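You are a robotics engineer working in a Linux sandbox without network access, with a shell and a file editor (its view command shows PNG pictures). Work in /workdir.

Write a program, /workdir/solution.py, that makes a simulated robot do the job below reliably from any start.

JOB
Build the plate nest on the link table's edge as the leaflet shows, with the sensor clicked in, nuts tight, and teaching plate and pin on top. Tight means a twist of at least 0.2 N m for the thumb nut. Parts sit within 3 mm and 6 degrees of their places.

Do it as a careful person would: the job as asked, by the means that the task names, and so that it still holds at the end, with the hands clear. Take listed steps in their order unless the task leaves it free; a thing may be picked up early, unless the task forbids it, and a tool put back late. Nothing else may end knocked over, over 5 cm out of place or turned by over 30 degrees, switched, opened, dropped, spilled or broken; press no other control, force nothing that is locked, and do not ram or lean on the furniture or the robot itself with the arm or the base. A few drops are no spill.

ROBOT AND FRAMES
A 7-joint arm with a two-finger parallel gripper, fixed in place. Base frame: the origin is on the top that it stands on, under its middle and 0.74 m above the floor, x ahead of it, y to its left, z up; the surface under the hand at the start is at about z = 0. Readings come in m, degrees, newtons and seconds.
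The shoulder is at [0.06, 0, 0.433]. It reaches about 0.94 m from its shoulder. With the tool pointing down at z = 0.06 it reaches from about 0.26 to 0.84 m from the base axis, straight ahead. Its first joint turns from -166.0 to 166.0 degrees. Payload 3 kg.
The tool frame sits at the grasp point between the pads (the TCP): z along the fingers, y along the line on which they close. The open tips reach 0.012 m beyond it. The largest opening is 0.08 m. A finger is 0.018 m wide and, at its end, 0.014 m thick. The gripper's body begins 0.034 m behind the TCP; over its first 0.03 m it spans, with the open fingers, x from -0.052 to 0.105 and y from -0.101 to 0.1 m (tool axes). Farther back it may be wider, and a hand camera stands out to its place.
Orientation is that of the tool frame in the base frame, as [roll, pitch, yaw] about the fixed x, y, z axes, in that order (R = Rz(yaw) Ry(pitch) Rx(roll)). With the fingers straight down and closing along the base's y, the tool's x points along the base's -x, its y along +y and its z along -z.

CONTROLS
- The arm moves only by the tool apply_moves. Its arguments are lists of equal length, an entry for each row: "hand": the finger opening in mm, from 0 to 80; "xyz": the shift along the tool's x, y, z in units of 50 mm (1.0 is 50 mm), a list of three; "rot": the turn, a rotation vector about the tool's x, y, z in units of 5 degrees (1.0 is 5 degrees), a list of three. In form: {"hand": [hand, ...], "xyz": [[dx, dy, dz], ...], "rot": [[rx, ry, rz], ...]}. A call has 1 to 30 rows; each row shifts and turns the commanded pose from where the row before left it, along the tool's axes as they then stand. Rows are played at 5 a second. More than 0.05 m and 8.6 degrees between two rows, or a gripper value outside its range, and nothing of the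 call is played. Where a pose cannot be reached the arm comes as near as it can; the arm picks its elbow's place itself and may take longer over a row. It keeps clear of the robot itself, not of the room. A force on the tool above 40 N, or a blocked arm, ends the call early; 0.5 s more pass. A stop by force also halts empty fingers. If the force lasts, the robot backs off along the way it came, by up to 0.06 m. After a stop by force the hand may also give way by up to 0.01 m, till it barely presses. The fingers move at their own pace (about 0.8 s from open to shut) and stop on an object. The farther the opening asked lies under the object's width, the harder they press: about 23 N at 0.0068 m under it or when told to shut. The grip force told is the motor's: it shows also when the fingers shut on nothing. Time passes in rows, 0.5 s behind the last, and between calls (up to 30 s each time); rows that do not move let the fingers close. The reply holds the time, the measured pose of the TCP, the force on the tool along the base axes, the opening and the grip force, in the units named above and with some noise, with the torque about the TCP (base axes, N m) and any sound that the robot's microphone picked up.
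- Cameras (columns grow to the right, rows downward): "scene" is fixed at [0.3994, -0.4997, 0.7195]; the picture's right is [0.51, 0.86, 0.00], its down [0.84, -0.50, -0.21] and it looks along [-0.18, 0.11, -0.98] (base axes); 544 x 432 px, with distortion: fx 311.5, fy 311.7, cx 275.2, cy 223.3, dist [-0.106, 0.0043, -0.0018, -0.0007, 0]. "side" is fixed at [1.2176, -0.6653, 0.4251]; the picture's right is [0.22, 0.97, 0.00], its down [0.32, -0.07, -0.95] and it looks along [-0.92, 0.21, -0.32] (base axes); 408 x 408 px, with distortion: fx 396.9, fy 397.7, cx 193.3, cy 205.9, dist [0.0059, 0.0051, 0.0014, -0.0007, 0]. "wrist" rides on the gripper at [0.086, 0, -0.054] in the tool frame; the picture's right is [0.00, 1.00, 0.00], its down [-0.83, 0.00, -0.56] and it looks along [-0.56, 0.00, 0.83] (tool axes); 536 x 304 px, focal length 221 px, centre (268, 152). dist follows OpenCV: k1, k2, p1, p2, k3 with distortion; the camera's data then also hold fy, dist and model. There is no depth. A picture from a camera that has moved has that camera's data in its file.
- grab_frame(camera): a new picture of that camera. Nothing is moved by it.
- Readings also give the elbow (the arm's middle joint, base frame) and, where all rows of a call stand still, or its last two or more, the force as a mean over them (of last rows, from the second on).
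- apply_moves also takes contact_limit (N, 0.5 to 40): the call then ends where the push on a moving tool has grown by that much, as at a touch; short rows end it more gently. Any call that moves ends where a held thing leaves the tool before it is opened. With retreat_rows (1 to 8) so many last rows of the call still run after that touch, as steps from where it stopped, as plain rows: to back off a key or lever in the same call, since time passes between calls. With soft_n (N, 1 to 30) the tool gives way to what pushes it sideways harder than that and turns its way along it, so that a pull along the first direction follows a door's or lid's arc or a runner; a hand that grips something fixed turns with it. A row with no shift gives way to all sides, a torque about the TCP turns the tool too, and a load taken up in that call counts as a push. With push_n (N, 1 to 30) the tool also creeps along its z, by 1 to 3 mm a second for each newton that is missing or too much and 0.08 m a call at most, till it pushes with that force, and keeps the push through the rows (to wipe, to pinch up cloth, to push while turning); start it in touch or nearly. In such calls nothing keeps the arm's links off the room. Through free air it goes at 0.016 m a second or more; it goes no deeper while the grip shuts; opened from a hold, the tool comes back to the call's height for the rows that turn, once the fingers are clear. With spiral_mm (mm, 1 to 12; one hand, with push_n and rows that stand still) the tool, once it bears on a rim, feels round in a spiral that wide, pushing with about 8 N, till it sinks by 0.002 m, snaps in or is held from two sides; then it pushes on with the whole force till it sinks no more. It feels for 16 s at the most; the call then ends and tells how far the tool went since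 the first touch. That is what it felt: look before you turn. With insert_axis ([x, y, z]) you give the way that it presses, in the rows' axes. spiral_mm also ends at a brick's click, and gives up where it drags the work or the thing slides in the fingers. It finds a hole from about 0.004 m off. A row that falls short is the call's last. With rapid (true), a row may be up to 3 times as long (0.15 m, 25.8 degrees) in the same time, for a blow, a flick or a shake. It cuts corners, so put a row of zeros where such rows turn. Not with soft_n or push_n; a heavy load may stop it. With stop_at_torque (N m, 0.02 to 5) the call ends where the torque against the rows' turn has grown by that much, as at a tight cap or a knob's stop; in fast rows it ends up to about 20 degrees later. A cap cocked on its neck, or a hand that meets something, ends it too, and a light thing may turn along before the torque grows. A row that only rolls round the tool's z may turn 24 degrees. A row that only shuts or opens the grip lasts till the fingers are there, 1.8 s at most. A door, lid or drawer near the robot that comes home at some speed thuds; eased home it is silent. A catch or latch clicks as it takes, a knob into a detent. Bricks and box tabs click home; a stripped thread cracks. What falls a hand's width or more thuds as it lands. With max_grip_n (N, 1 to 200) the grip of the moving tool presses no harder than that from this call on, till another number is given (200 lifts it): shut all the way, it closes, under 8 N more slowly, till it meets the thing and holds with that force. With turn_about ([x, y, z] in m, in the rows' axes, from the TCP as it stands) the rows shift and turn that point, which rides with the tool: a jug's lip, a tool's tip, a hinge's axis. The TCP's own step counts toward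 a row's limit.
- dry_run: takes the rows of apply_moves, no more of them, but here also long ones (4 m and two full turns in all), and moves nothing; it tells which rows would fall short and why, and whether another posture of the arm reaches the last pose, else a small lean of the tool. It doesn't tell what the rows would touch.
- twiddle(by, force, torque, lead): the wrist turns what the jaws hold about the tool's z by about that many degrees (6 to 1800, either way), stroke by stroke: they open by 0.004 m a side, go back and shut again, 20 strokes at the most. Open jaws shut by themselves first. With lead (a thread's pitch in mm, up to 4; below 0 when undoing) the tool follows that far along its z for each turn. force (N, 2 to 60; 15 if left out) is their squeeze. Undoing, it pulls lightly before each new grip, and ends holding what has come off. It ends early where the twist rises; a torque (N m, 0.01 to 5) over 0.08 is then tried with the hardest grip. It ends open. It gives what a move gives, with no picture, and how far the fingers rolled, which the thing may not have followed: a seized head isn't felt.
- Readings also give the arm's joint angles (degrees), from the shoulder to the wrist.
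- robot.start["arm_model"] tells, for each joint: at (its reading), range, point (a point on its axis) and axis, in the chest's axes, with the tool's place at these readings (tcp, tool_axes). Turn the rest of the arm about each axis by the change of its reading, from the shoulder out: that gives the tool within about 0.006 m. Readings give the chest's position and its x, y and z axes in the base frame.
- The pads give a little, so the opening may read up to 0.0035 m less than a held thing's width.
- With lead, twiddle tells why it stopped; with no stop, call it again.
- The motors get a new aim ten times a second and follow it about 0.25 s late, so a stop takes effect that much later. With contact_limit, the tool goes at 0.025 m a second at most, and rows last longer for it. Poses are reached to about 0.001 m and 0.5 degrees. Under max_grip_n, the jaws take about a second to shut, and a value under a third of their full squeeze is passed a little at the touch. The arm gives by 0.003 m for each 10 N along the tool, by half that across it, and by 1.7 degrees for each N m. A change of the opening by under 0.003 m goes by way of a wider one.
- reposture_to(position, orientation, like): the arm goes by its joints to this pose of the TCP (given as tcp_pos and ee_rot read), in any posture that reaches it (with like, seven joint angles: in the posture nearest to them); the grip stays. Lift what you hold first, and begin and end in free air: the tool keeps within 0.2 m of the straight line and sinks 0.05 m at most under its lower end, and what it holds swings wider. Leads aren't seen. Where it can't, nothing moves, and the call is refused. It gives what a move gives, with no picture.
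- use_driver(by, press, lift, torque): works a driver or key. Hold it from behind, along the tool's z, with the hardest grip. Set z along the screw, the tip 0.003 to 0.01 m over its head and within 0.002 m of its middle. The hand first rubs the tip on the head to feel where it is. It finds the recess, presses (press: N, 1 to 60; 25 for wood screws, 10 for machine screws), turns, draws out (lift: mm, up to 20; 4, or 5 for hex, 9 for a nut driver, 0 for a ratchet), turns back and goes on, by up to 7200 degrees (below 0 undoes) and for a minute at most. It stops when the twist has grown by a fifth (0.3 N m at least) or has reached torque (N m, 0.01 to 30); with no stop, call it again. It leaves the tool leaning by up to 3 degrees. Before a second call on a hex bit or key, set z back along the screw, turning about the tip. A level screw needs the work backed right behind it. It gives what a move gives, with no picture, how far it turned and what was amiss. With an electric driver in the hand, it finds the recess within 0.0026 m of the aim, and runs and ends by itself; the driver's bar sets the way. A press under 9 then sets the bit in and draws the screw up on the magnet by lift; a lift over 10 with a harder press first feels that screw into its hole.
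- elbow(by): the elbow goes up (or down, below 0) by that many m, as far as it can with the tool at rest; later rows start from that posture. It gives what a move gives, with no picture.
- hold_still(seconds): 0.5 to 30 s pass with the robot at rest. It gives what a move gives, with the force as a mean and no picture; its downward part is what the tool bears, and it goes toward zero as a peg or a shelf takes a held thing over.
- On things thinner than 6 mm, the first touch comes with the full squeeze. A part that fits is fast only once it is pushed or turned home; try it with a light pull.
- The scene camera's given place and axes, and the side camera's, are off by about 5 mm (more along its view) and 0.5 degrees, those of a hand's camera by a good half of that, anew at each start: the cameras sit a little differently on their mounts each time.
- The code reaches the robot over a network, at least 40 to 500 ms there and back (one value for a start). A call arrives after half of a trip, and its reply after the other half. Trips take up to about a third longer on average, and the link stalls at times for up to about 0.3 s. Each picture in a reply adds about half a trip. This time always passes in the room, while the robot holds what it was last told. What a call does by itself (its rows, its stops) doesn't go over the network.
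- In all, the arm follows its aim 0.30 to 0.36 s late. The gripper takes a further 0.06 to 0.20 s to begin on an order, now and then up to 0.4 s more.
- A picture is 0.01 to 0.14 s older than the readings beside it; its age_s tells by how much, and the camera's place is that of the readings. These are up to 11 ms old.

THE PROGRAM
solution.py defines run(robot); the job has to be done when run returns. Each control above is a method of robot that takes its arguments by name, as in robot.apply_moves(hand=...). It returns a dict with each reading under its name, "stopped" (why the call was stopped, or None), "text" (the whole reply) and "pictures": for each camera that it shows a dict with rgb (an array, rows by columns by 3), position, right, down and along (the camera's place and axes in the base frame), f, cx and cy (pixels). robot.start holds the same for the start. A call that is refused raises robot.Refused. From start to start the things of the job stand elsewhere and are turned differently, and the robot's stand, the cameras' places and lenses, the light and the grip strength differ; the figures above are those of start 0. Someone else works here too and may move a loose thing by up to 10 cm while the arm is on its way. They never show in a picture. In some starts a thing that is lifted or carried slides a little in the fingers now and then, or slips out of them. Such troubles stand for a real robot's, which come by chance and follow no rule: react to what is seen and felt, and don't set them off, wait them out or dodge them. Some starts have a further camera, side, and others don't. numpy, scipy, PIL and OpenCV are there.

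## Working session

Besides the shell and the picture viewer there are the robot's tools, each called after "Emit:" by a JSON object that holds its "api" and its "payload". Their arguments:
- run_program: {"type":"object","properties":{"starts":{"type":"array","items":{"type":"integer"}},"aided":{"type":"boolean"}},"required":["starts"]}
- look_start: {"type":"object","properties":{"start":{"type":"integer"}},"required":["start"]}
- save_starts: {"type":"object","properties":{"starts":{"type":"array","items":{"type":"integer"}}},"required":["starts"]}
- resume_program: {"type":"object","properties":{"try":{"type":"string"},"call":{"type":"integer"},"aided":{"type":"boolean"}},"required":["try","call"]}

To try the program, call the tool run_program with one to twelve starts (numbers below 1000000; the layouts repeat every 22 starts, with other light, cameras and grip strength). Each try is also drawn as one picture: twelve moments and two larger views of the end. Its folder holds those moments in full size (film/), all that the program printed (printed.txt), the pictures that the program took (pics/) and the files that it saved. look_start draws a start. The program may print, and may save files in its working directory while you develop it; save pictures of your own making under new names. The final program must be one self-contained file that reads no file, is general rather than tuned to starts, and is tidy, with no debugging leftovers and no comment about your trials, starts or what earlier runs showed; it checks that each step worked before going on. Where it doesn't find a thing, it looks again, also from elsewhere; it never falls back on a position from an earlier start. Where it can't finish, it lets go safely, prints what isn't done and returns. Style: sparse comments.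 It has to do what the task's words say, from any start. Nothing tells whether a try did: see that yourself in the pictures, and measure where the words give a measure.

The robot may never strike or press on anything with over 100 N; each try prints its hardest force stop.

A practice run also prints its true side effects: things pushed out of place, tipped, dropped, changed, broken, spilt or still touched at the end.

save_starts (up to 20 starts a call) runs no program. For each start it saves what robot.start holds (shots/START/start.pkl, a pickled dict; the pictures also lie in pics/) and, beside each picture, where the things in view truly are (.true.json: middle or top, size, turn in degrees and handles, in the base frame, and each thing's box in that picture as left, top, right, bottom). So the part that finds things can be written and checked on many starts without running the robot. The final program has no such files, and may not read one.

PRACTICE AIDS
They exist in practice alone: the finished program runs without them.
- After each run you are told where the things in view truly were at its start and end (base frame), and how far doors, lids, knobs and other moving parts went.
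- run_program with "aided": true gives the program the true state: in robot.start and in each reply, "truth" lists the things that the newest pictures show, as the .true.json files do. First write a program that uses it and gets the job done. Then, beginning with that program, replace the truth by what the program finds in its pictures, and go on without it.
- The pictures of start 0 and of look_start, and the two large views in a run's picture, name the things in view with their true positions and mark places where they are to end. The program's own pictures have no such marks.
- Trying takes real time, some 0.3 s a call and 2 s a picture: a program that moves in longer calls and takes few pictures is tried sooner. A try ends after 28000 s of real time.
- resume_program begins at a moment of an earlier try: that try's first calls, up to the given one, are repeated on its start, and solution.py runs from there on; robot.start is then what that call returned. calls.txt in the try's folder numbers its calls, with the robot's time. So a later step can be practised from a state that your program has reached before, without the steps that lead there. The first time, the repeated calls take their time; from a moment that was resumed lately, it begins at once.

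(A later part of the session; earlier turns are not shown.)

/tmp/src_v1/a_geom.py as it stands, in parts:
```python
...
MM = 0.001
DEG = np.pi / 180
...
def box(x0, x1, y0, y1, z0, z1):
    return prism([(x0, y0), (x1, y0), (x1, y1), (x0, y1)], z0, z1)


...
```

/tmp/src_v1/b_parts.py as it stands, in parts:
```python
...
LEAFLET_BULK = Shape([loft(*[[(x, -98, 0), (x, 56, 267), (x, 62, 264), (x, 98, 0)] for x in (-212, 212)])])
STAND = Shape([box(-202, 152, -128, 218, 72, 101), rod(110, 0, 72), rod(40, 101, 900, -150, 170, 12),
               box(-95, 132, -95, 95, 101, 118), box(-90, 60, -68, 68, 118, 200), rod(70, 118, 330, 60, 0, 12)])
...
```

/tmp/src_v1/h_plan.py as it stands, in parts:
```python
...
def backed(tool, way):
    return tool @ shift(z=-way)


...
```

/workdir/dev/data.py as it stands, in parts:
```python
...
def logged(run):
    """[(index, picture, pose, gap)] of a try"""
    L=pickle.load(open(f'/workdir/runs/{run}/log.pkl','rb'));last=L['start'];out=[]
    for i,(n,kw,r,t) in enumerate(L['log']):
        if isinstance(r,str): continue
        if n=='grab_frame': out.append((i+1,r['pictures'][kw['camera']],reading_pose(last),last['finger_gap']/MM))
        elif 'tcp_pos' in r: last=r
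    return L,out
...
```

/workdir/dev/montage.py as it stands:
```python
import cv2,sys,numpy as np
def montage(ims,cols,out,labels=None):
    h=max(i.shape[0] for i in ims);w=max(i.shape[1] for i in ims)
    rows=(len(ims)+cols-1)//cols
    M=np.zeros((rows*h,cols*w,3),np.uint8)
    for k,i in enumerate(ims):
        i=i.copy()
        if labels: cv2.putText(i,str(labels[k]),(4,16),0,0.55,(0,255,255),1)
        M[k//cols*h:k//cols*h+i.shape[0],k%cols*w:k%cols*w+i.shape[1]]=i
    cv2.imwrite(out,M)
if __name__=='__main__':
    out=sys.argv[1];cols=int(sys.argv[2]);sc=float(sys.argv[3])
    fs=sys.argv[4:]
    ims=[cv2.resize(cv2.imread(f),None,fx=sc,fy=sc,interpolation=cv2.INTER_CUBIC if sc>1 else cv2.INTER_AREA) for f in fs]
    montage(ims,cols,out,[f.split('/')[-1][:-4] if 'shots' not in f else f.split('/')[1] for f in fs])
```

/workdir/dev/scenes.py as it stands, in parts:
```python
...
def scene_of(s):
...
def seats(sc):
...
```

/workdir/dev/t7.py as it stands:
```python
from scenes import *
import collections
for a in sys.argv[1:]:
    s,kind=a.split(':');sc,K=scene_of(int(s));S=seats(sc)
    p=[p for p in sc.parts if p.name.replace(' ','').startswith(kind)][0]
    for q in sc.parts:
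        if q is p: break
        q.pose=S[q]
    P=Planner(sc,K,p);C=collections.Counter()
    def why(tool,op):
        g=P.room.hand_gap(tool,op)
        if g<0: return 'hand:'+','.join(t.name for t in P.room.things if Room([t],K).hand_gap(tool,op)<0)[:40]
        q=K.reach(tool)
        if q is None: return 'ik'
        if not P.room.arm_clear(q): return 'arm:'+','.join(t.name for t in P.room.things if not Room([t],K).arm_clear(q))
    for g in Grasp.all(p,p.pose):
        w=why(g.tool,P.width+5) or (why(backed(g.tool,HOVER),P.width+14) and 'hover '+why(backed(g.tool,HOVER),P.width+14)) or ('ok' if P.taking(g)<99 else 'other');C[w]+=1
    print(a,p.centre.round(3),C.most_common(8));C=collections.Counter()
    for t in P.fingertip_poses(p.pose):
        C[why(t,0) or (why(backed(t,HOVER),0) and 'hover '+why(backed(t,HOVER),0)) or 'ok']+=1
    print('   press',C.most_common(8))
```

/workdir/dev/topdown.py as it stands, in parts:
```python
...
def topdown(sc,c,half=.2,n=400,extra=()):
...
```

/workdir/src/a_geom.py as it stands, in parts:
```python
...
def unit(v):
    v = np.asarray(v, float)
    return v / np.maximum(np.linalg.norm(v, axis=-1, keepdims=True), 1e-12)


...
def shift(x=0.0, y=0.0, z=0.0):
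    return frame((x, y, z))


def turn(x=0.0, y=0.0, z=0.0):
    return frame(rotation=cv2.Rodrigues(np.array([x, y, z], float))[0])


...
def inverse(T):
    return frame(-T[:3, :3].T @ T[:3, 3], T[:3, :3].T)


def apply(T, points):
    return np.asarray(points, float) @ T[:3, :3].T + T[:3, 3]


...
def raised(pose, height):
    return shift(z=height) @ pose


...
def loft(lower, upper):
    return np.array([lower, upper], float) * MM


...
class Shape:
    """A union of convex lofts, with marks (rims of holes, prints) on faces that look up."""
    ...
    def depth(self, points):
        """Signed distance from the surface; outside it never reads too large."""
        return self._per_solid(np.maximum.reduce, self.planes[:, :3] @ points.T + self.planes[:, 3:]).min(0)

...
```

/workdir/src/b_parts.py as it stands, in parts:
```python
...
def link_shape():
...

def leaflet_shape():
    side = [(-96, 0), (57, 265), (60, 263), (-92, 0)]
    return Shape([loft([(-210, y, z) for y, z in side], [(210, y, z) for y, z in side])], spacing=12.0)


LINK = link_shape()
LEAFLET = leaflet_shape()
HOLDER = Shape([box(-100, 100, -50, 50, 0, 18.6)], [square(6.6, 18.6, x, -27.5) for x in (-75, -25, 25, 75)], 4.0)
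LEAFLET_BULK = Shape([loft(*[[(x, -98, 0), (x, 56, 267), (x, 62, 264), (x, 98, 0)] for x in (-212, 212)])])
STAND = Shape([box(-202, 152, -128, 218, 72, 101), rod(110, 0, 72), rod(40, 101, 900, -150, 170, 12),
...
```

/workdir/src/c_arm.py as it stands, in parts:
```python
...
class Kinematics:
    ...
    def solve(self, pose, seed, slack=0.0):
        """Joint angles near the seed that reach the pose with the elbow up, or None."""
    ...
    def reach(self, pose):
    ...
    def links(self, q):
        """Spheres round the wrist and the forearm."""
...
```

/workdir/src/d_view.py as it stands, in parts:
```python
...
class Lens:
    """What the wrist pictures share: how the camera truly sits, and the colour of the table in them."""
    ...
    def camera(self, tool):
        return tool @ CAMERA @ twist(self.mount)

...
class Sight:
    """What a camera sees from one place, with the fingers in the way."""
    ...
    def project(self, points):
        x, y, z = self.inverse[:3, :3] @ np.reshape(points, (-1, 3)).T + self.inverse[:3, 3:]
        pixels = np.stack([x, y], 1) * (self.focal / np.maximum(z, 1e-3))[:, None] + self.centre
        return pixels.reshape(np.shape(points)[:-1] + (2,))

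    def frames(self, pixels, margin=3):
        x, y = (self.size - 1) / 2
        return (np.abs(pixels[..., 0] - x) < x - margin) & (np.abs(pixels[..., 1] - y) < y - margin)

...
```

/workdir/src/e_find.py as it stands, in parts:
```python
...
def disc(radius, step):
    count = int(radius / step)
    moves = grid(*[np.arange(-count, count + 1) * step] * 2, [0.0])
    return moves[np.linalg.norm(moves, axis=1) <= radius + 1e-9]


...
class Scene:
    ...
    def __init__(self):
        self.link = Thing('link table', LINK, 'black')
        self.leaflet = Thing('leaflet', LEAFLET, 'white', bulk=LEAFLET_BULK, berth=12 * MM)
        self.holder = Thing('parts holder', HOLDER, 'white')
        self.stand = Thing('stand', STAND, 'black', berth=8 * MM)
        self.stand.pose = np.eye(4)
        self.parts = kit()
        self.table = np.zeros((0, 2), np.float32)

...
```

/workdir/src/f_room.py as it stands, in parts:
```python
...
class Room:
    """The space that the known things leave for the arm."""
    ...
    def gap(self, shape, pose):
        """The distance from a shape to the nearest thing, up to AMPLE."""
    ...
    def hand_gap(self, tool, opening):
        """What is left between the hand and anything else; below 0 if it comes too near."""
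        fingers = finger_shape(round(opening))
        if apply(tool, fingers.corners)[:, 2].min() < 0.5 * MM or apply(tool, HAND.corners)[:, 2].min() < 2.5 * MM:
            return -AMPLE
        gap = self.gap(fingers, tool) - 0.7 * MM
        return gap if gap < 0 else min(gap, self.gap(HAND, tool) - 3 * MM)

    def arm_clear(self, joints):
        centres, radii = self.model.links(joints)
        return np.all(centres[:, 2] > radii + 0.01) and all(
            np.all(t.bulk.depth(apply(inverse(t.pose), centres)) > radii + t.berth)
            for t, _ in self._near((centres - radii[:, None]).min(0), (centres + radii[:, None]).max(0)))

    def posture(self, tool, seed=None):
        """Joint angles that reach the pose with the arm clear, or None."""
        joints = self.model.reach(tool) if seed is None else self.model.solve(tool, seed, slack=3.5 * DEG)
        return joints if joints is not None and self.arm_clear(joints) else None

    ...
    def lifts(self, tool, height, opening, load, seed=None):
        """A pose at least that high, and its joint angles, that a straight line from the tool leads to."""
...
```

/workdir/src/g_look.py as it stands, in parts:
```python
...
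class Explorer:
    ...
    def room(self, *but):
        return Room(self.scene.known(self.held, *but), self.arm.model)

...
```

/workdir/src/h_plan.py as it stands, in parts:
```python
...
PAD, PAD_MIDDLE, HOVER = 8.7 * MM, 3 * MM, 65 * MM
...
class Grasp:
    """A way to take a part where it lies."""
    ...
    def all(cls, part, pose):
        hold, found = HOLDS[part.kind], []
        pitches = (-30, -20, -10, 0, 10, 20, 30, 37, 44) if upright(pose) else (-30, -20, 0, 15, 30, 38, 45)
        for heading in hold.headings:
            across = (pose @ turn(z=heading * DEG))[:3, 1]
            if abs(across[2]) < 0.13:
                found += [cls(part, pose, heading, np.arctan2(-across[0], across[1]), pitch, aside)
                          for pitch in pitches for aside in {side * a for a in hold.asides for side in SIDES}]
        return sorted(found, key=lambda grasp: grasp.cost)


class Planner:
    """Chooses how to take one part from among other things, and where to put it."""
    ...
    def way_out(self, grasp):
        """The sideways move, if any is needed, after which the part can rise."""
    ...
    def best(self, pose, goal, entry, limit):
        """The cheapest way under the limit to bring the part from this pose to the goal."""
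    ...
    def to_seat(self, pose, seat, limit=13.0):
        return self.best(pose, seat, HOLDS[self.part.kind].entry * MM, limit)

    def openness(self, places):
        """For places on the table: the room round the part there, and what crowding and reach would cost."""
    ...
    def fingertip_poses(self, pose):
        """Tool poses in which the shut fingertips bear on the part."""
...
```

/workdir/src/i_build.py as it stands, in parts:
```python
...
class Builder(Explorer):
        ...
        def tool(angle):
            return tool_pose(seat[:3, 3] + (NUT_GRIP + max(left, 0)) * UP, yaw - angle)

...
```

View /workdir/view/m.png

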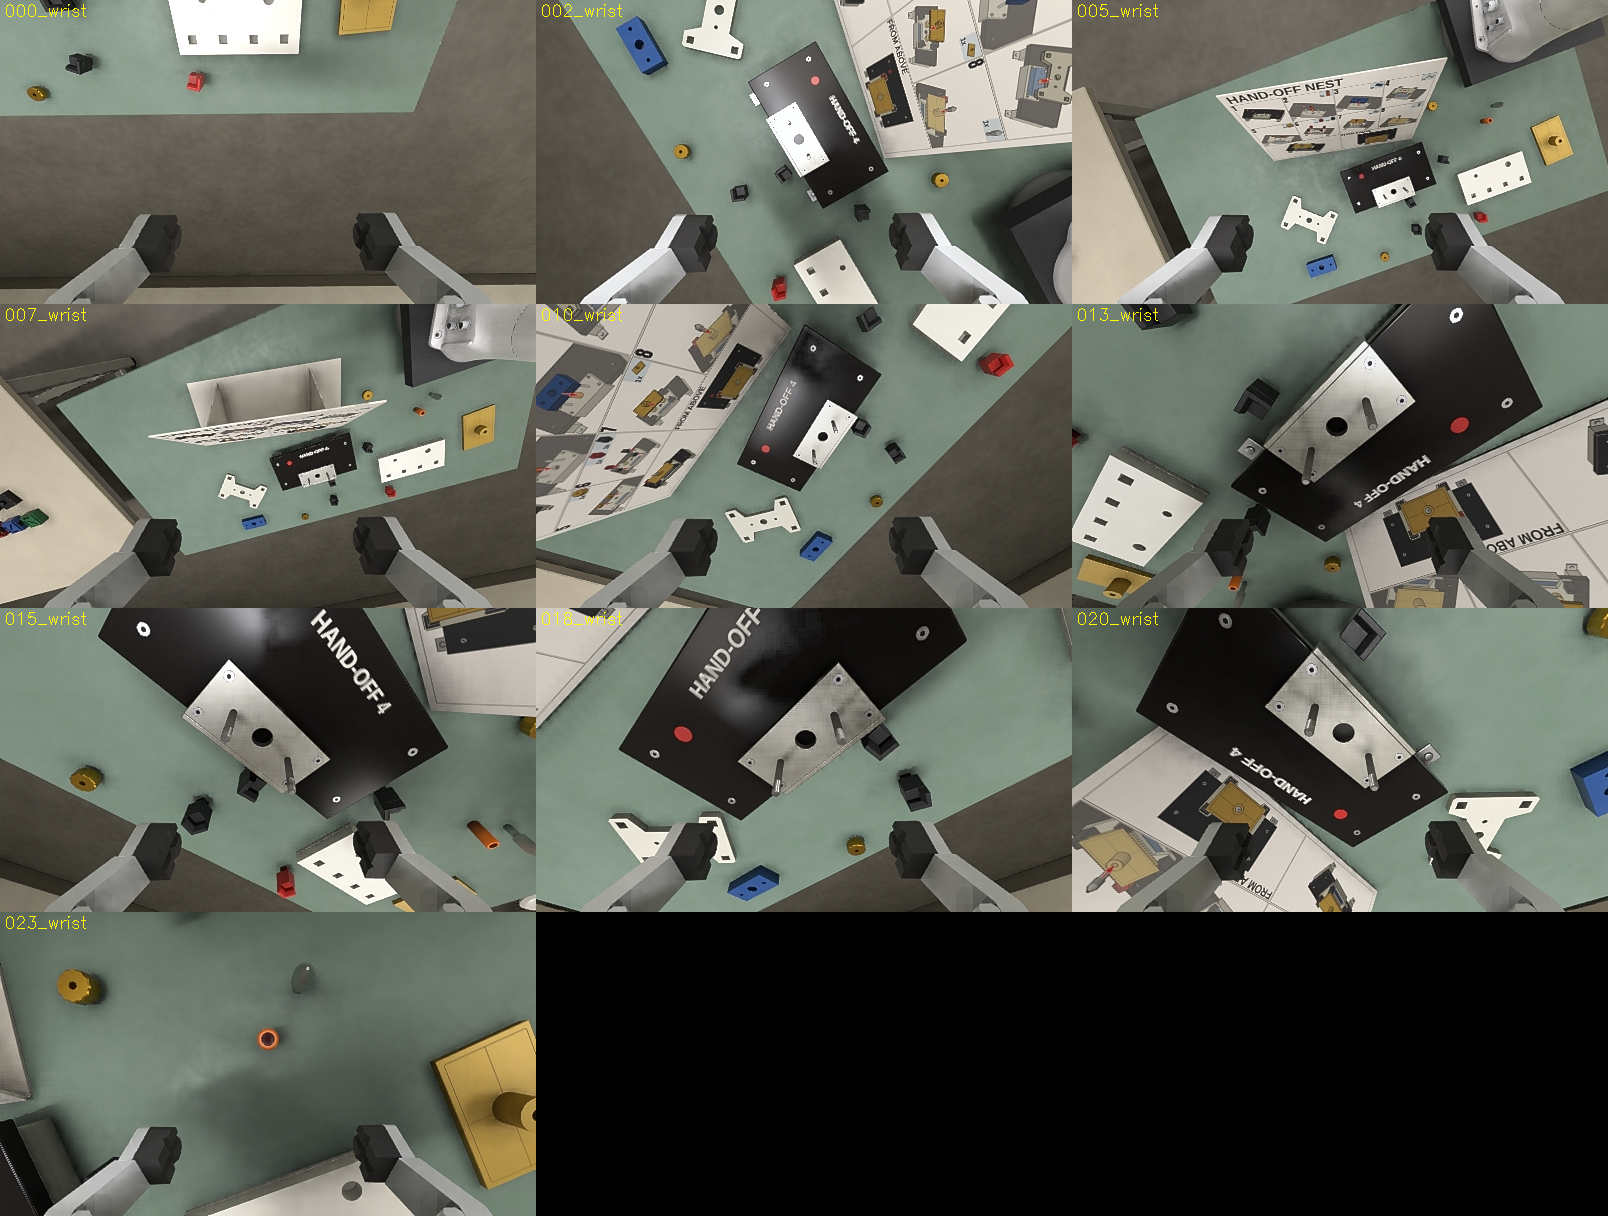

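View /workdir/runs/016_start11/pics/000_side.png

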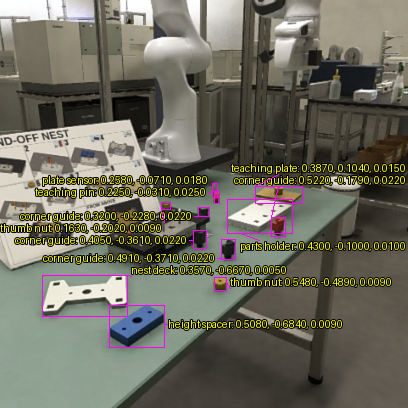

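```bash
cd /workdir && cat > dev/t8.py <<'E'
from scenes import *
from montage import montage
ims=[]
def wire(im,view,shape,pose,z,col):
    for s in shape.solids:
        n=s.shape[1]
        for i in range(n):
            for a,b in ((s[0,i],s[1,i]),(s[0,i],s[0,(i+1)%n]),(s[1,i],s[1,(i+1)%n])):
                P=apply(pose,a+(b-a)*np.linspace(0,1,30)[:,None]);P=P[apply(view.inverse,P)[:,2]>.03]
                for u in (view.project(P)+.5)*z-.5: cv2.circle(im,tuple(u.round().astype(int)),0,col,-1)
cands=[]
for s in range(22):
    d=sorted(glob.glob(f'/workdir/runs/01[012]_start{s}'))[-1];po=pickle.load(open(d+'/poses.pkl','rb'))
    L,P=logged(d.split('/')[-1]);lens=Lens()
    T=po['leaflet']
    for i,p,t,g in P:
        S=Sight(p,lens.camera(t),t,g);e=apply(inverse(T),S.eye)
        pts=apply(T,np.array([[120,90,0],[-120,90,0]])*MM)
        behind=(e[1]+.096)*265-e[2]*153
        if behind>0 and S.frames(S.project(pts)).any(): cands.append((s,i,e.round(2),p,t,g,T))
print([(c[0],c[1],c[2].tolist()) for c in cands])
pickle.dump(cands,open('/tmp/leaf.pkl','wb'))
E
python3 dev/t8.py
```

```text
[(4, 2, [-0.04, 0.16, 0.39]), (6, 20, [0.2, 0.11, 0.27]), (8, 20, [0.32, 0.16, 0.39]), (9, 27, [0.16, 0.15, 0.42])]
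```

```bash
cd /workdir && cat > dev/t8.py <<'E'
from scenes import *
from montage import montage
ims=[];lab=[]
def wire(im,view,solids,pose,z,col):
    for s in solids:
        n=s.shape[1]
        for i in range(n):
            for a,b in ((s[0,i],s[1,i]),(s[0,i],s[0,(i+1)%n]),(s[1,i],s[1,(i+1)%n])):
                P=apply(pose,a+(b-a)*np.linspace(0,1,30)[:,None]);P=P[apply(view.inverse,P)[:,2]>.03]
                for u in (view.project(P)+.5)*z-.5: cv2.circle(im,tuple(u.round().astype(int)),1,col,-1)
C=pickle.load(open('/tmp/leaf.pkl','rb'))
L,P=logged('011_start11');T=pickle.load(open('runs/011_start11/poses.pkl','rb'))['leaflet']
C+=[(11,i,0,p,t,g,T) for i,p,t,g in P if i in (7,23)]
for s,i,e,p,t,g,T in C:
    S=Sight(p,Lens().camera(t),t,g);im=cv2.resize(p['rgb'][:,:,::-1],None,fx=1.5,fy=1.5,interpolation=cv2.INTER_CUBIC)
    wire(im,S,LEAFLET_BULK.solids,T,1.5,(255,0,255));ims.append(im);lab.append(f'{s}:{i}')
montage(ims,2,'view/m.png',lab)
pickle.dump(C,open('/tmp/leaf2.pkl','wb'))
E
python3 dev/t8.py
```

```text
(no output)
```

View /workdir/view/m.png

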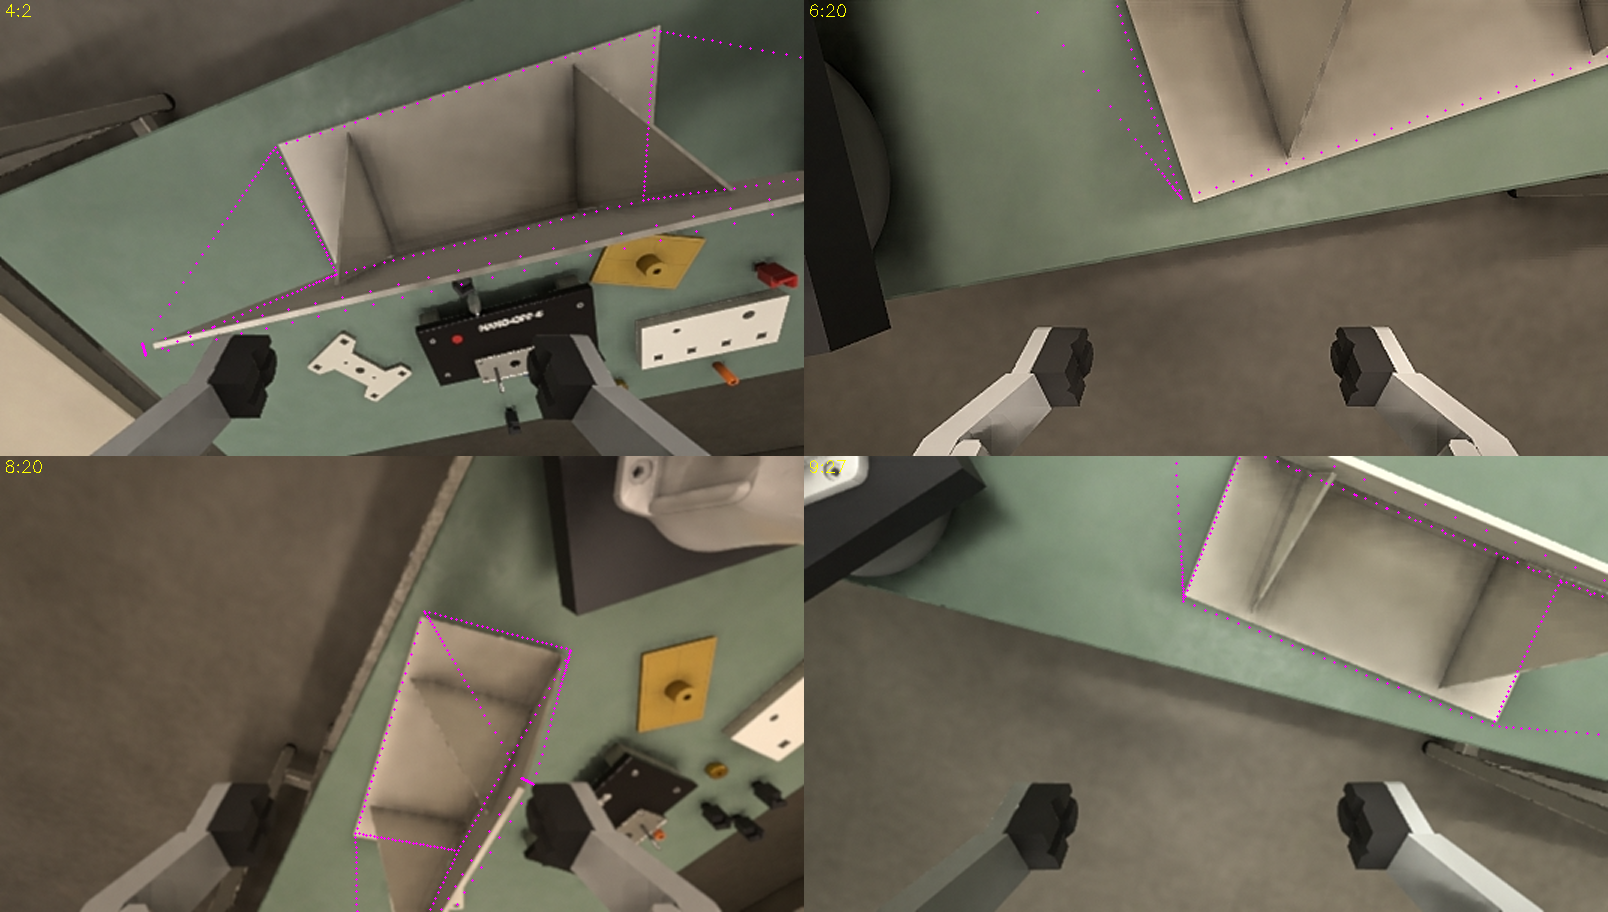

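```bash
cd /workdir && cat > dev/t8.py <<'E'
from scenes import *
from montage import montage
ims=[];lab=[]
def wire(im,view,solids,pose,z,col):
    for s in solids:
        n=s.shape[1]
        for i in range(n):
            for a,b in ((s[0,i],s[1,i]),(s[0,i],s[0,(i+1)%n]),(s[1,i],s[1,(i+1)%n])):
                P=apply(pose,a+(b-a)*np.linspace(0,1,30)[:,None]);P=P[apply(view.inverse,P)[:,2]>.03]
                for u in (view.project(P)+.5)*z-.5: cv2.circle(im,tuple(u.round().astype(int)),0,col,-1)
C=[]
for s in range(22):
    d=sorted(glob.glob(f'/workdir/runs/01[012]_start{s}'))[-1]
    L,P=logged(d.split('/')[-1]);best=None
    for i,p,t,g in P:
        S=Sight(p,Lens().camera(t),t,g)
        pts=np.array([[152,-128,101],[152,218,101]])*MM
        for q in pts:
            u=S.project(q[None])
            if S.frames(u,40)[0] and u[0,1]<200 and apply(S.inverse,q)[2]>.05:
                dd=np.linalg.norm(S.eye-q)
                if best is None or dd<best[0]: best=(dd,s,i,p,t,g)
    if best: C.append(best)
C.sort(key=lambda c:c[0])
for dd,s,i,p,t,g in C[:9]:
    S=Sight(p,Lens().camera(t),t,g);im=p['rgb'][:,:,::-1].copy();im=(255*(im/255)**.6).astype('u1')
    wire(im,S,STAND.solids[:1]+STAND.solids[3:4],np.eye(4),1,(255,0,255));ims.append(im);lab.append(f'{s}:{i} {dd:.2f}')
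montage(ims,3,'view/m.png',lab)
E
python3 dev/t8.py
```

```text
(no output)
```

View /workdir/view/m.png

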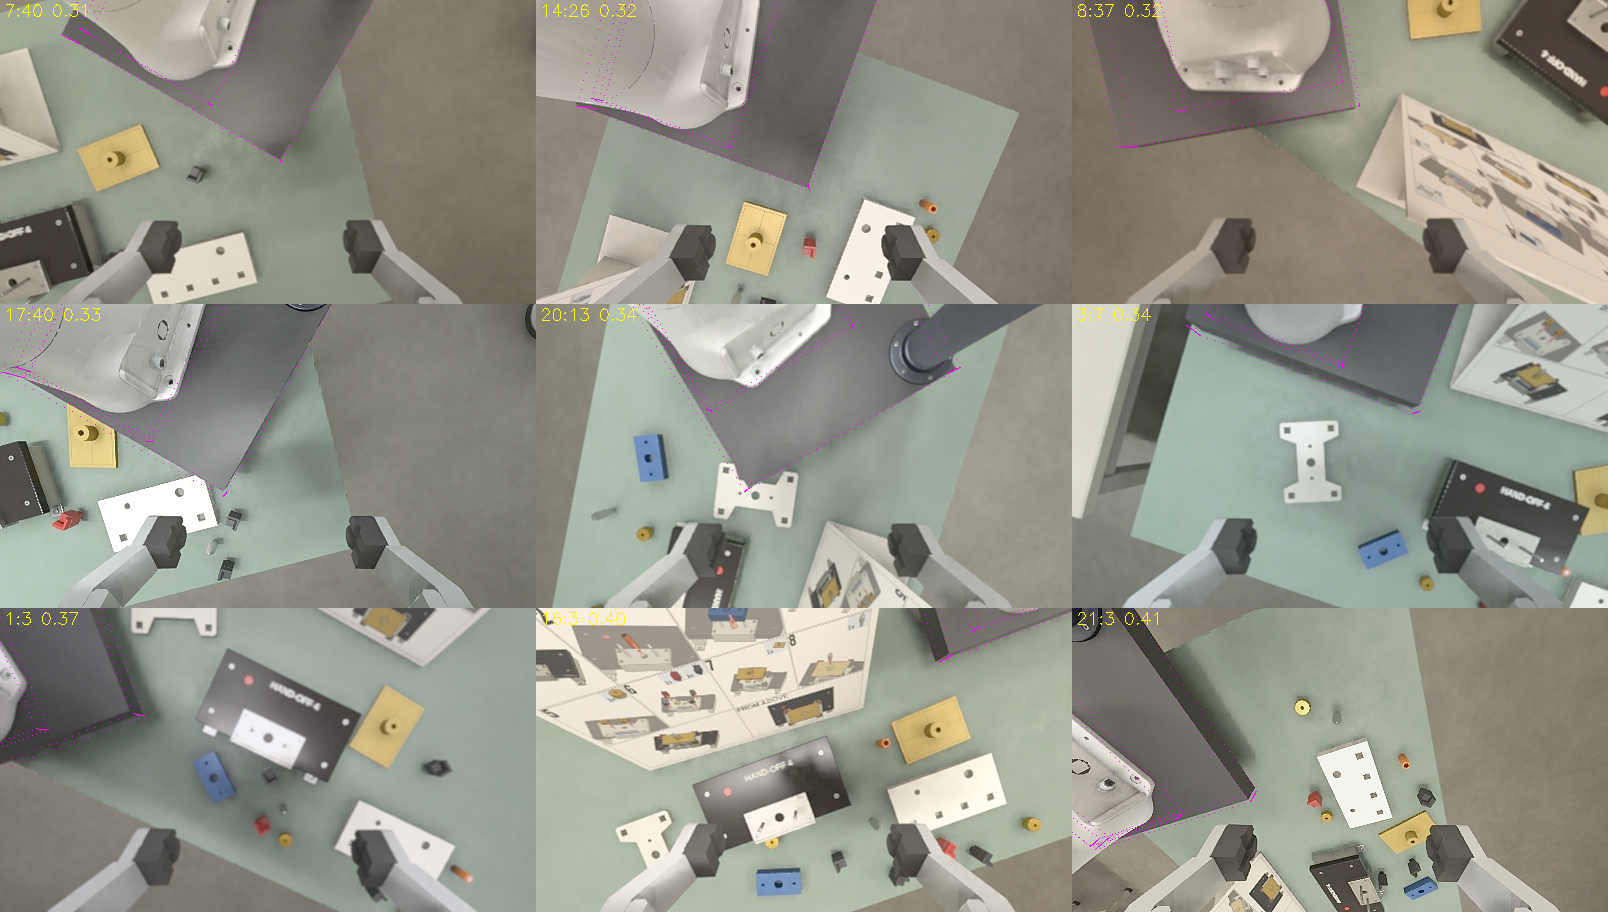

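```bash
cd /workdir && python3 - <<'E'
import re
p='src/b_parts.py';s=open(p).read()
old=s[s.index("def leaflet_shape():"):s.index("LINK = link_shape()")]
new='''def wedge(half, side):
    return loft(*[[(x, y, z) for y, z in side] for x in (-half, half)])


'''
s=s.replace(old,new)
s=s.replace("LEAFLET = leaflet_shape()\n","LEAFLET = Shape([wedge(210, [(-96, 0), (57, 265), (60, 263), (-92, 0)])], spacing=12.0)\n")
s=s.replace("LEAFLET_BULK = Shape([loft(*[[(x, -98, 0), (x, 56, 267), (x, 62, 264), (x, 98, 0)] for x in (-212, 212)])])",
"LEAFLET_BULK = Shape([wedge(211, [(-98, 0), (56, 267), (62, 264), (-90, 0)]), box(-211, 211, -96, 99, 0, 4),\n                      wedge(130, [(-94, 0), (52, 255), (58, 255), (98, 0)])])")
open(p,'w').write(s)
p='src/e_find.py';s=open(p).read()
s=s.replace("berth=12 * MM","berth=9 * MM").replace("berth=8 * MM","berth=5 * MM")
open(p,'w').write(s)
E
python3 dev/t7.py 11:secondnut 20:deck; python3 dev/t4.py 11 20
```

```text
11:secondnut [ 0.163 -0.202  0.008] [('hand:stand,leaflet', 401), ('hand:leaflet', 327), ('hand:stand', 289), ('hand:leaflet,link table', 34), ('ik', 15), ('hand:stand,leaflet,link table', 14)]
   press [('hand:stand,leaflet', 49), ('hand:leaflet', 35), ('hand:stand', 21), ('ik', 2), ('hand:leaflet,link table', 1)]
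20:deck [0.173 0.24  0.005] [('hand:stand,link table', 55), ('hand:stand', 35)]
   press [('hand:stand', 636), ('hand:stand,link table', 56), ('hand:stand,leaflet', 44), ('ok', 42), ('hand:link table', 42), ('hand:leaflet', 27), ('ik', 9), ('hover ik', 3)]
11 27s guide VIA 0.9(10, 0); |; SECOND NUT NONE
20 22s guide VIA 3.6(20, -11); |; DECK NONE
```

```bash
cd /workdir && cat > dev/t9.py <<'E'
from scenes import *
sc,K=scene_of(11);S=seats(sc)
p=[p for p in sc.parts if p.name=='second nut'][0]
P=Planner(sc,K,p)
print(np.degrees(K.low).round(),np.degrees(K.high).round())
for pitch in (-44,-30,-20,-10,0,10,20,30,37,44):
  row=''
  for yaw in range(0,360,5):
    g=Grasp(p,p.pose,yaw,yaw*DEG,pitch,0);gap=P.room.hand_gap(g.tool,31)
    q=K.reach(g.tool)
    row+=('O' if q is not None and P.room.arm_clear(q) else 'a' if q is not None else 'k') if gap>0 else ('-' if gap>-.008 else '.') if q is not None else ' '
  print(f'{pitch:4d}',row)
E
python3 dev/t9.py
```

```text
[-160.  -95. -160.   33. -160.  -29. -205.] [160.  95. 160. 172. 160. 175. 115.]
 -44 ..                           .     .....................................
 -30 .                               ........................................
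 -20                                                         ............... 
 -10  ...            k                           .....................       
   0               kkk                                                       
  10         ................................                     k          
  20  ..............................................                         
  30 ....................................................                ....
  37 ......................................................           .......
  44 .......................................................        .........
```

```bash
cd /workdir && cat > dev/t9.py <<'E'
from scenes import *
sc,K=scene_of(11);S=seats(sc)
L,_=logged('011_start11');print(L['start']['arm_model']['range'])
p=[p for p in sc.parts if p.name=='second nut'][0]
P=Planner(sc,K,p)
g=Grasp(p,p.pose,80,80*DEG,0,0);print(g.tool[:3,3])
out=unit((g.tool[:3,3]-K.shoulder)*(1,1,0))
for d in (0,5,10,15,20,30):
    q=K.reach(shift(*out*d*MM)@g.tool);print(d,None if q is None else np.degrees(q).round(1))
q0=q
print(K.solve(g.tool,q0,slack=3.5*DEG))
for q3 in (-60,-30,-10,10,30,60):
    s=q0.copy();s[2]=q3*DEG;s[0]-=q3*DEG
    q=K.solve(g.tool,s);print(q3,None if q is None else np.degrees(q).round(1))
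for roll in (-15,-10,-6,-3,3,6,10,15):
  row=''
  for yaw in range(0,360,5):
    g=Grasp(p,p.pose,yaw,yaw*DEG,0,0);t=g.tool@turn(x=roll*DEG);gap=P.room.hand_gap(raised(t,3*MM),31)
    q=K.reach(t)
    row+=('O' if q is not None and P.room.arm_clear(q) else 'a' if q is not None else 'k') if gap>0 else ('-' if gap>-.008 else '.') if q is not None else ' '
  print(f'{roll:4d}',row)
E
python3 dev/t9.py
```

```text
[[-164.0, 164.0], [-99.0, 99.0], [-164.0, 164.0], [6.0, 174.0], [-164.0, 164.0], [-33.0, 179.0], [-209.0, 119.0]]
[ 0.163 -0.202  0.014]
0 None
5 None
10 None
15 None
20 None
30 [-63.   45.2  -0.  163.7   0.  -28.9  37. ]
None
-60 None
-30 None
-10 None
10 None
30 None
60 None
 -15                         ....................................            
 -10                           ................................              
  -6                k             ...................--.....                 
  -3               kk                                                        
   3               kkk                                                       
   6  ...........-aaaaa-                                                     
  10  .....................                                        ...       
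  15 ........................                                    ..       ...
```

```bash
cd /workdir && cat > dev/t9.py <<'E'
from scenes import *
sc,K=scene_of(11);S=seats(sc)
p=[p for p in sc.parts if p.name=='second nut'][0]
P=Planner(sc,K,p)
g=Grasp(p,p.pose,80,80*DEG,0,0);print(g.tool[:3,3])
out=unit((g.tool[:3,3]-K.shoulder)*(1,1,0))
q0=K.reach(shift(*out*.03)@g.tool)
for q5 in (-150,-120,-90,-60,-45,-30,30,45,60,90,120,150):
  for q3 in (0,-.3,.3):
    s=q0.copy();s[4]=q5*DEG;s[6]-=q5*DEG;s[5]=0;s[2]=q3*q5*DEG
    s[6]=(s[6]+225*DEG)%(2*np.pi)-225*DEG
    q=K.solve(g.tool,s)
    if q is not None: 
        c,r=K.links(q)
        print(q5,q3,np.degrees(q).round(1),P.room.arm_clear(q),[(t.name,((t.bulk.depth(apply(inverse(t.pose),c))-r)/MM).round()) for t in (sc.stand,sc.leaflet)])
E
python3 dev/t9.py; grep -h "joint\|posture" runs/013_start19/calls.txt | head -5
```

```text
[ 0.163 -0.202  0.014]
-150 0 [ -76.7   42.2    4.2  145.3 -159.1    8.  -174.2] False [('stand', array([ 89.,  98.,  53., 106., 131., 134., 192.])), ('leaflet', array([-70.,  33., -37.,  -3.,  49., 114., 195.]))]
-150 0.3 [ -75.9   42.2    3.9  145.2 -160.     7.8 -172.7] False [('stand', array([ 91.,  97.,  53., 106., 131., 134., 192.])), ('leaflet', array([-68.,  35., -36.,  -1.,  51., 113., 194.]))]
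-120 0 [ -75.9   42.2    3.9  145.2 -160.     7.8 -172.7] False [('stand', array([ 91.,  97.,  53., 106., 131., 134., 192.])), ('leaflet', array([-68.,  35., -36.,  -1.,  51., 113., 194.]))]
-120 0.3 [ -75.9   42.2    3.9  145.2 -160.     7.8 -172.7] False [('stand', array([ 91.,  97.,  53., 106., 131., 134., 192.])), ('leaflet', array([-68.,  35., -36.,  -1.,  51., 113., 194.]))]
60 0 [ -49.6   42.2   -4.1  145.3  159.7    7.8 -112.5] False [('stand', array([104.,  52.,  33.,  81., 131., 132., 192.])), ('leaflet', array([ 25.,  64.,  -9.,  63., 120., 171., 207.]))]
60 -0.3 [ -44.4   42.2   -6.2  146.3  153.4    9.3 -102.7] False [('stand', array([ 95.,  52.,  26.,  90., 131., 132., 192.])), ('leaflet', array([ 37.,  59.,  -2.,  69., 127., 181., 219.]))]
90 0 [ -49.4   42.2   -4.2  145.3  159.3    7.9 -111.9] False [('stand', array([103.,  52.,  32.,  82., 131., 132., 192.])), ('leaflet', array([ 25.,  63.,  -9.,  64., 120., 172., 208.]))]
90 -0.3 [-12.2  46.5 -23.7 152.3 132.6  23.4 -64. ] False [('stand', array([ 52.,  35.,   1.,  95., 104., 121., 176.])), ('leaflet', array([ 65.,  97.,  27.,  75., 146., 211., 262.]))]
90 0.3 [ -44.2   42.2   -6.3  146.3  153.     9.4 -102.2] False [('stand', array([ 95.,  52.,  26.,  91., 131., 131., 192.])), ('leaflet', array([ 38.,  59.,  -2.,  69., 128., 181., 220.]))]
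120 0 [ -50.    42.2   -3.9  145.2  160.     7.8 -113.1] False [('stand', array([104.,  52.,  33.,  80., 131., 132., 192.])), ('leaflet', array([ 24.,  64., -10.,  63., 119., 170., 207.]))]
120 -0.3 [ -9.9  47.2 -25.  152.7 131.9  24.6 -62.1] False [('stand', array([ 52.,  35.,   1.,  92., 102., 122., 173.])), ('leaflet', array([ 65.,  99.,  28.,  75., 146., 212., 263.]))]
120 0.3 [ -50.    42.2   -3.9  145.2  160.     7.8 -113.1] False [('stand', array([104.,  52.,  33.,  80., 131., 132., 192.])), ('leaflet', array([ 24.,  64., -10.,  63., 119., 170., 207.]))]
150 0 [ -49.3   42.2   -4.2  145.3  159.1    8.  -111.7] False [('stand', array([103.,  52.,  32.,  82., 131., 132., 192.])), ('leaflet', array([ 26.,  63.,  -9.,  64., 120., 172., 208.]))]
150 0.3 [ -50.    42.2   -3.9  145.2  160.     7.8 -113.1] False [('stand', array([104.,  52.,  33.,  80., 131., 132., 192.])), ('leaflet', array([ 24.,  64., -10.,  63., 119., 170., 207.]))]
1 3.6 s reposture_to
3 7.4 s reposture_to
4 9.5 s reposture_to
6 15.6 s reposture_to
8 20.8 s reposture_to
```

```bash
cd /workdir && cat > dev/t9.py <<'E'
from scenes import *
sc,K=scene_of(11);S=seats(sc)
p=[p for p in sc.parts if p.name=='second nut'][0]
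K.low[5]=-32.7*DEG
P=Planner(sc,K,p)
for aside in (0,-6,6):
 for pitch in (-10,-5,0,3,5,10):
  row=''
  for yaw in range(0,360,5):
    g=Grasp(p,p.pose,yaw,yaw*DEG,pitch,aside);gap=P.room.hand_gap(g.tool,31)
    q=K.reach(g.tool)
    row+=('O' if q is not None and P.room.arm_clear(q) else 'a' if q is not None else 'k') if gap>0 else ('-' if gap>-.008 else '.') if q is not None else ' '
    if row[-1]=='a': c,r=K.links(q);last=(yaw,np.degrees(q).round(1),[(t.name,((t.bulk.depth(apply(inverse(t.pose),c))-r)/MM).round()) for t in (sc.stand,sc.leaflet)])
  print(f'{aside:3d} {pitch:4d}',row)
  if 'a' in row: print(last)
E
python3 dev/t9.py
```

```text
  0  -10  .....          k                         .......................       
  0   -5  ...           kk                           ...--a--.............       
(245, array([ -69.6,   45.7,    0.8,  166.2,   -6.3,  -28.6, -128.6]), [('stand', array([ 22.,  26.,   4.,  20.,  63., 101., 175.])), ('leaflet', array([ 92.,  21.,  29.,   1.,  30., 101., 166.]))])
  0    0               kkk                                                       
  0    3           .--a-aa-....................                                  
(80, array([-65.9,  46.2,   0.3, 166.4,  -3. , -30.1,  36.8]), [('stand', array([ 22.,  22.,   3.,  17.,  61., 100., 172.])), ('leaflet', array([ 99.,  27.,  34.,   8.,  37., 105., 158.]))])
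  0    5         ...--a----......................                                
(65, array([-69.6,  45.7,   0.8, 166.2,  -6.3, -28.6,  51.4]), [('stand', array([ 22.,  26.,   4.,  20.,  63., 101., 175.])), ('leaflet', array([ 92.,  21.,  29.,   1.,  30., 101., 166.]))])
  0   10       ....................................                   k          
 -6  -10  .....          k                         ........--.............       
 -6   -5  ...          kkk                           ....----.............       
 -6    0              k  k                                                       
 -6    3          ..-------.....................                                 
 -6    5        ......-----.......................                               
 -6   10      .....................................                              
  6  -10  .....                                   ........................       
  6   -5  ....           k                          ......---.............       
  6    0               kkk                                k                      
  6    3            .--aaa-...................                                   
(80, array([-65. ,  46.7,   0.2, 166.9,  -3. , -31.1,  37.7]), [('stand', array([ 17.,  18.,   3.,  13.,  59.,  99., 170.])), ('leaflet', array([105.,  31.,  39.,  12.,  38., 107., 160.]))])
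  6    5         ....--aaa-......................                                
(80, array([-67.2,  45.5,   0.5, 166.6,  -5. , -28. ,  37.6]), [('stand', array([ 21.,  25.,   4.,  18.,  61., 100., 176.])), ('leaflet', array([ 98.,  24.,  34.,   6.,  36., 103., 163.]))])
  6   10       ........----........................                              
```

```bash
cd /workdir && python3 - <<'E'
p='src/f_room.py';s=open(p).read()
s=s.replace("centres)) > radii + t.berth)","centres)) > radii)")
open(p,'w').write(s)
p='src/h_plan.py';s=open(p).read()
s=s.replace("(-30, -20, -10, 0, 10, 20, 30, 37, 44)","(-30, -20, -10, -5, 0, 5, 10, 20, 30, 37, 44)")
open(p,'w').write(s)
E
cat > dev/t9.py <<'E'
from scenes import *
import builtins,collections
builtins.note=lambda *a:None
from topdown import topdown
from montage import montage
sc,K=scene_of(20);S=seats(sc)
p=sc.parts[2]
for q in sc.parts[:2]: q.pose=S[q]
P=Planner(sc,K,p);room=P.room;pose=p.pose;shape=p.shape
def hand_clear(tool): return room.hand_gap(tool, 0) > 2 * MM and room.posture(tool) is not None
def part_clear(way):
    count = int(np.linalg.norm(way) / (8 * MM)) + 1
    return all(room.gap(shape, shift(*way * (i + 1) / count) @ pose) > least for i in range(count))
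itself, least = Room([p.at(pose)], K), min(room.gap(shape, pose) - 0.5 * MM, 4 * MM)
tools = [tool for tool in P.fingertip_poses(pose) if itself.hand_gap(raised(tool, 3 * MM), 0) > 1.5 * MM
                 and hand_clear(tool) and hand_clear(raised(tool, 0.03)) and hand_clear(backed(tool, HOVER))]
print(len(tools),least)
ways = disc(0.2, 0.0125)
cost = P.openness(apply(pose, shape.centre) * (1, 1, 0) + ways)[1] + 4 * np.linalg.norm(ways, axis=1)
o=np.argsort(cost);n=0
for way,c in zip(ways[o],cost[o]):
    if np.linalg.norm(way) > 0.02 and part_clear(way):
        k=sum(all(hand_clear(shift(*t * way) @ tool) for t in (1, 0.75, 0.5, 0.25)) for tool in tools)
        print((way[:2]/MM).round(),round(c,1),k,k and round(P.to_seat(shift(*way)@pose,S[p]).cost,1));n+=1
        if n>30: break
montage([topdown(sc,p.centre+(.1,-.1,0),.3,600)],1,'view/top.png')
E
python3 dev/t9.py;python3 dev/t4.py 11
```

```text
31 0.004
[ 112. -162.] 3.6 10 1.8
[ 112. -150.] 3.6 10 1.5
[ 100. -125.] 3.6 12 1.8
[ 112. -138.] 3.6 13 1.3
[ 100. -138.] 3.6 13 1.8
[  88. -100.] 3.7 14 3.6
[ 100. -112.] 3.7 11 2.3
[ 125. -138.] 3.7 12 0.7
[ 112. -125.] 3.7 13 1.2
[ 100. -150.] 3.7 11 1.8
[ 125. -150.] 3.7 12 1.2
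[ 88. -88.] 3.8 15 4.3
[  88. -112.] 3.8 13 2.5
[ 100. -100.] 3.8 14 2.8
[ 75. -62.] 3.8 16 inf
[ 100. -162.] 3.8 10 1.8
[ 75. -75.] 3.8 15 7.0
[ 62. -38.] 3.8 12 inf
[ 112. -112.] 3.8 15 1.5
[ 125. -125.] 3.8 13 0.7
[ 138. -138.] 3.9 15 0.7
[ 88. -75.] 3.9 16 4.9
[ 75. -50.] 3.9 10 inf
[100. -88.] 3.9 14 3.6
[  88. -125.] 3.9 13 1.8
[-12.  38.] 3.9 13 inf
[ 62. -50.] 3.9 16 inf
[ 112. -100.] 3.9 15 2.1
[ 75. -88.] 4.0 14 5.0
[ 125. -112.] 4.0 14 0.8
[ 138. -125.] 4.0 16 0.7
11 36s guide VIA 0.9(5, 0); |; SECOND NUT NONE
```

View /workdir/view/top.png

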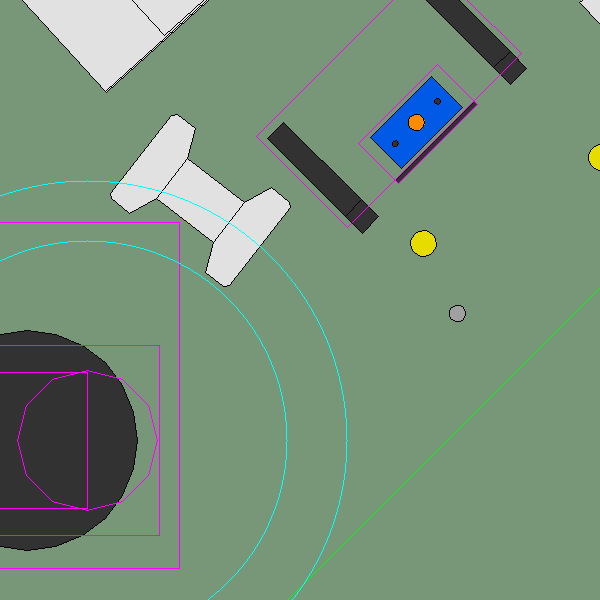

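```bash
cd /workdir && cat > dev/t9.py <<'E'
from scenes import *
sc,K=scene_of(11);S=seats(sc)
p=[p for p in sc.parts if p.name=='second nut'][0]
P=Planner(sc,K,p);R=P.room
for g in Grasp.all(p,p.pose):
    if R.hand_gap(g.tool,31)>0 and R.posture(g.tool) is not None:
        h=backed(g.tool,HOVER)
        print(g.family,np.degrees(np.arctan2(g.tool[1,0],g.tool[0,0])).round(),[round(R.hand_gap(backed(g.tool,w*MM),35)/MM,1) for w in (0,12,25,42,65,100,150,200,250)],R.posture(h) is not None,P.way_out(g),R.lifts(h,.34,40,None) is not None)
        print('   ',[round(R.hand_gap(raised(g.tool,w*MM),35)/MM,1) for w in (0,12,25,42,65,100,150,200,250)])
E
python3 dev/t9.py
```

```text
(0, 5, 0) 65.0 [np.float64(0.0), np.float64(-1.9), np.float64(-5.8), np.float64(-6.4), np.float64(-6.5), np.float64(-5.9), np.float64(-3.0), np.float64(7.7), 17.0] False None False
    [np.float64(0.0), np.float64(-1.9), np.float64(-3.6), np.float64(-3.4), np.float64(-1.4), np.float64(2.2), np.float64(9.0), np.float64(16.2), 17.0]
(0, -5, 0) -115.0 [np.float64(0.0), np.float64(-1.2), np.float64(-6.9), np.float64(-11.1), np.float64(-17.8), np.float64(-20.4), np.float64(-11.7), np.float64(4.6), 17.0] False None False
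    [np.float64(0.0), np.float64(-1.2), np.float64(-6.9), np.float64(-11.0), np.float64(-17.8), np.float64(-19.9), np.float64(-9.6), np.float64(7.6), 17.0]
(0, 5, 3) 65.0 [np.float64(0.9), np.float64(-1.9), np.float64(-2.8), np.float64(-4.1), np.float64(-4.1), np.float64(-2.9), np.float64(-0.6), np.float64(7.5), 17.0] False None False
    [np.float64(0.9), np.float64(-1.9), np.float64(-1.2), np.float64(-0.7), np.float64(1.0), np.float64(5.2), np.float64(11.9), 17.0, 17.0]
(0, 5, 3) 80.0 [np.float64(1.7), np.float64(1.6), np.float64(0.6), np.float64(-1.3), np.float64(-3.1), np.float64(-5.0), np.float64(-5.0), np.float64(10.0), 17.0] False [0.048 0.    0.   ] False
    [np.float64(1.7), np.float64(1.7), np.float64(1.7), np.float64(2.4), np.float64(2.5), np.float64(2.7), np.float64(6.4), 17.0, 17.0]
(0, -5, -3) -115.0 [np.float64(0.9), np.float64(-1.2), np.float64(-6.9), np.float64(-10.9), np.float64(-17.8), np.float64(-20.4), np.float64(-9.6), np.float64(4.6), 17.0] False None False
    [np.float64(0.9), np.float64(-1.2), np.float64(-6.9), np.float64(-10.7), np.float64(-17.8), np.float64(-18.4), np.float64(-7.8), np.float64(7.8), 17.0]
(0, 5, 6) 80.0 [np.float64(1.7), np.float64(1.7), np.float64(1.7), np.float64(1.7), np.float64(-0.2), np.float64(-2.0), np.float64(-2.0), np.float64(12.7), 17.0] False None False
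    [np.float64(1.7), np.float64(1.7), np.float64(1.7), np.float64(5.4), np.float64(4.7), np.float64(5.7), np.float64(9.2), 17.0, 17.0]
```

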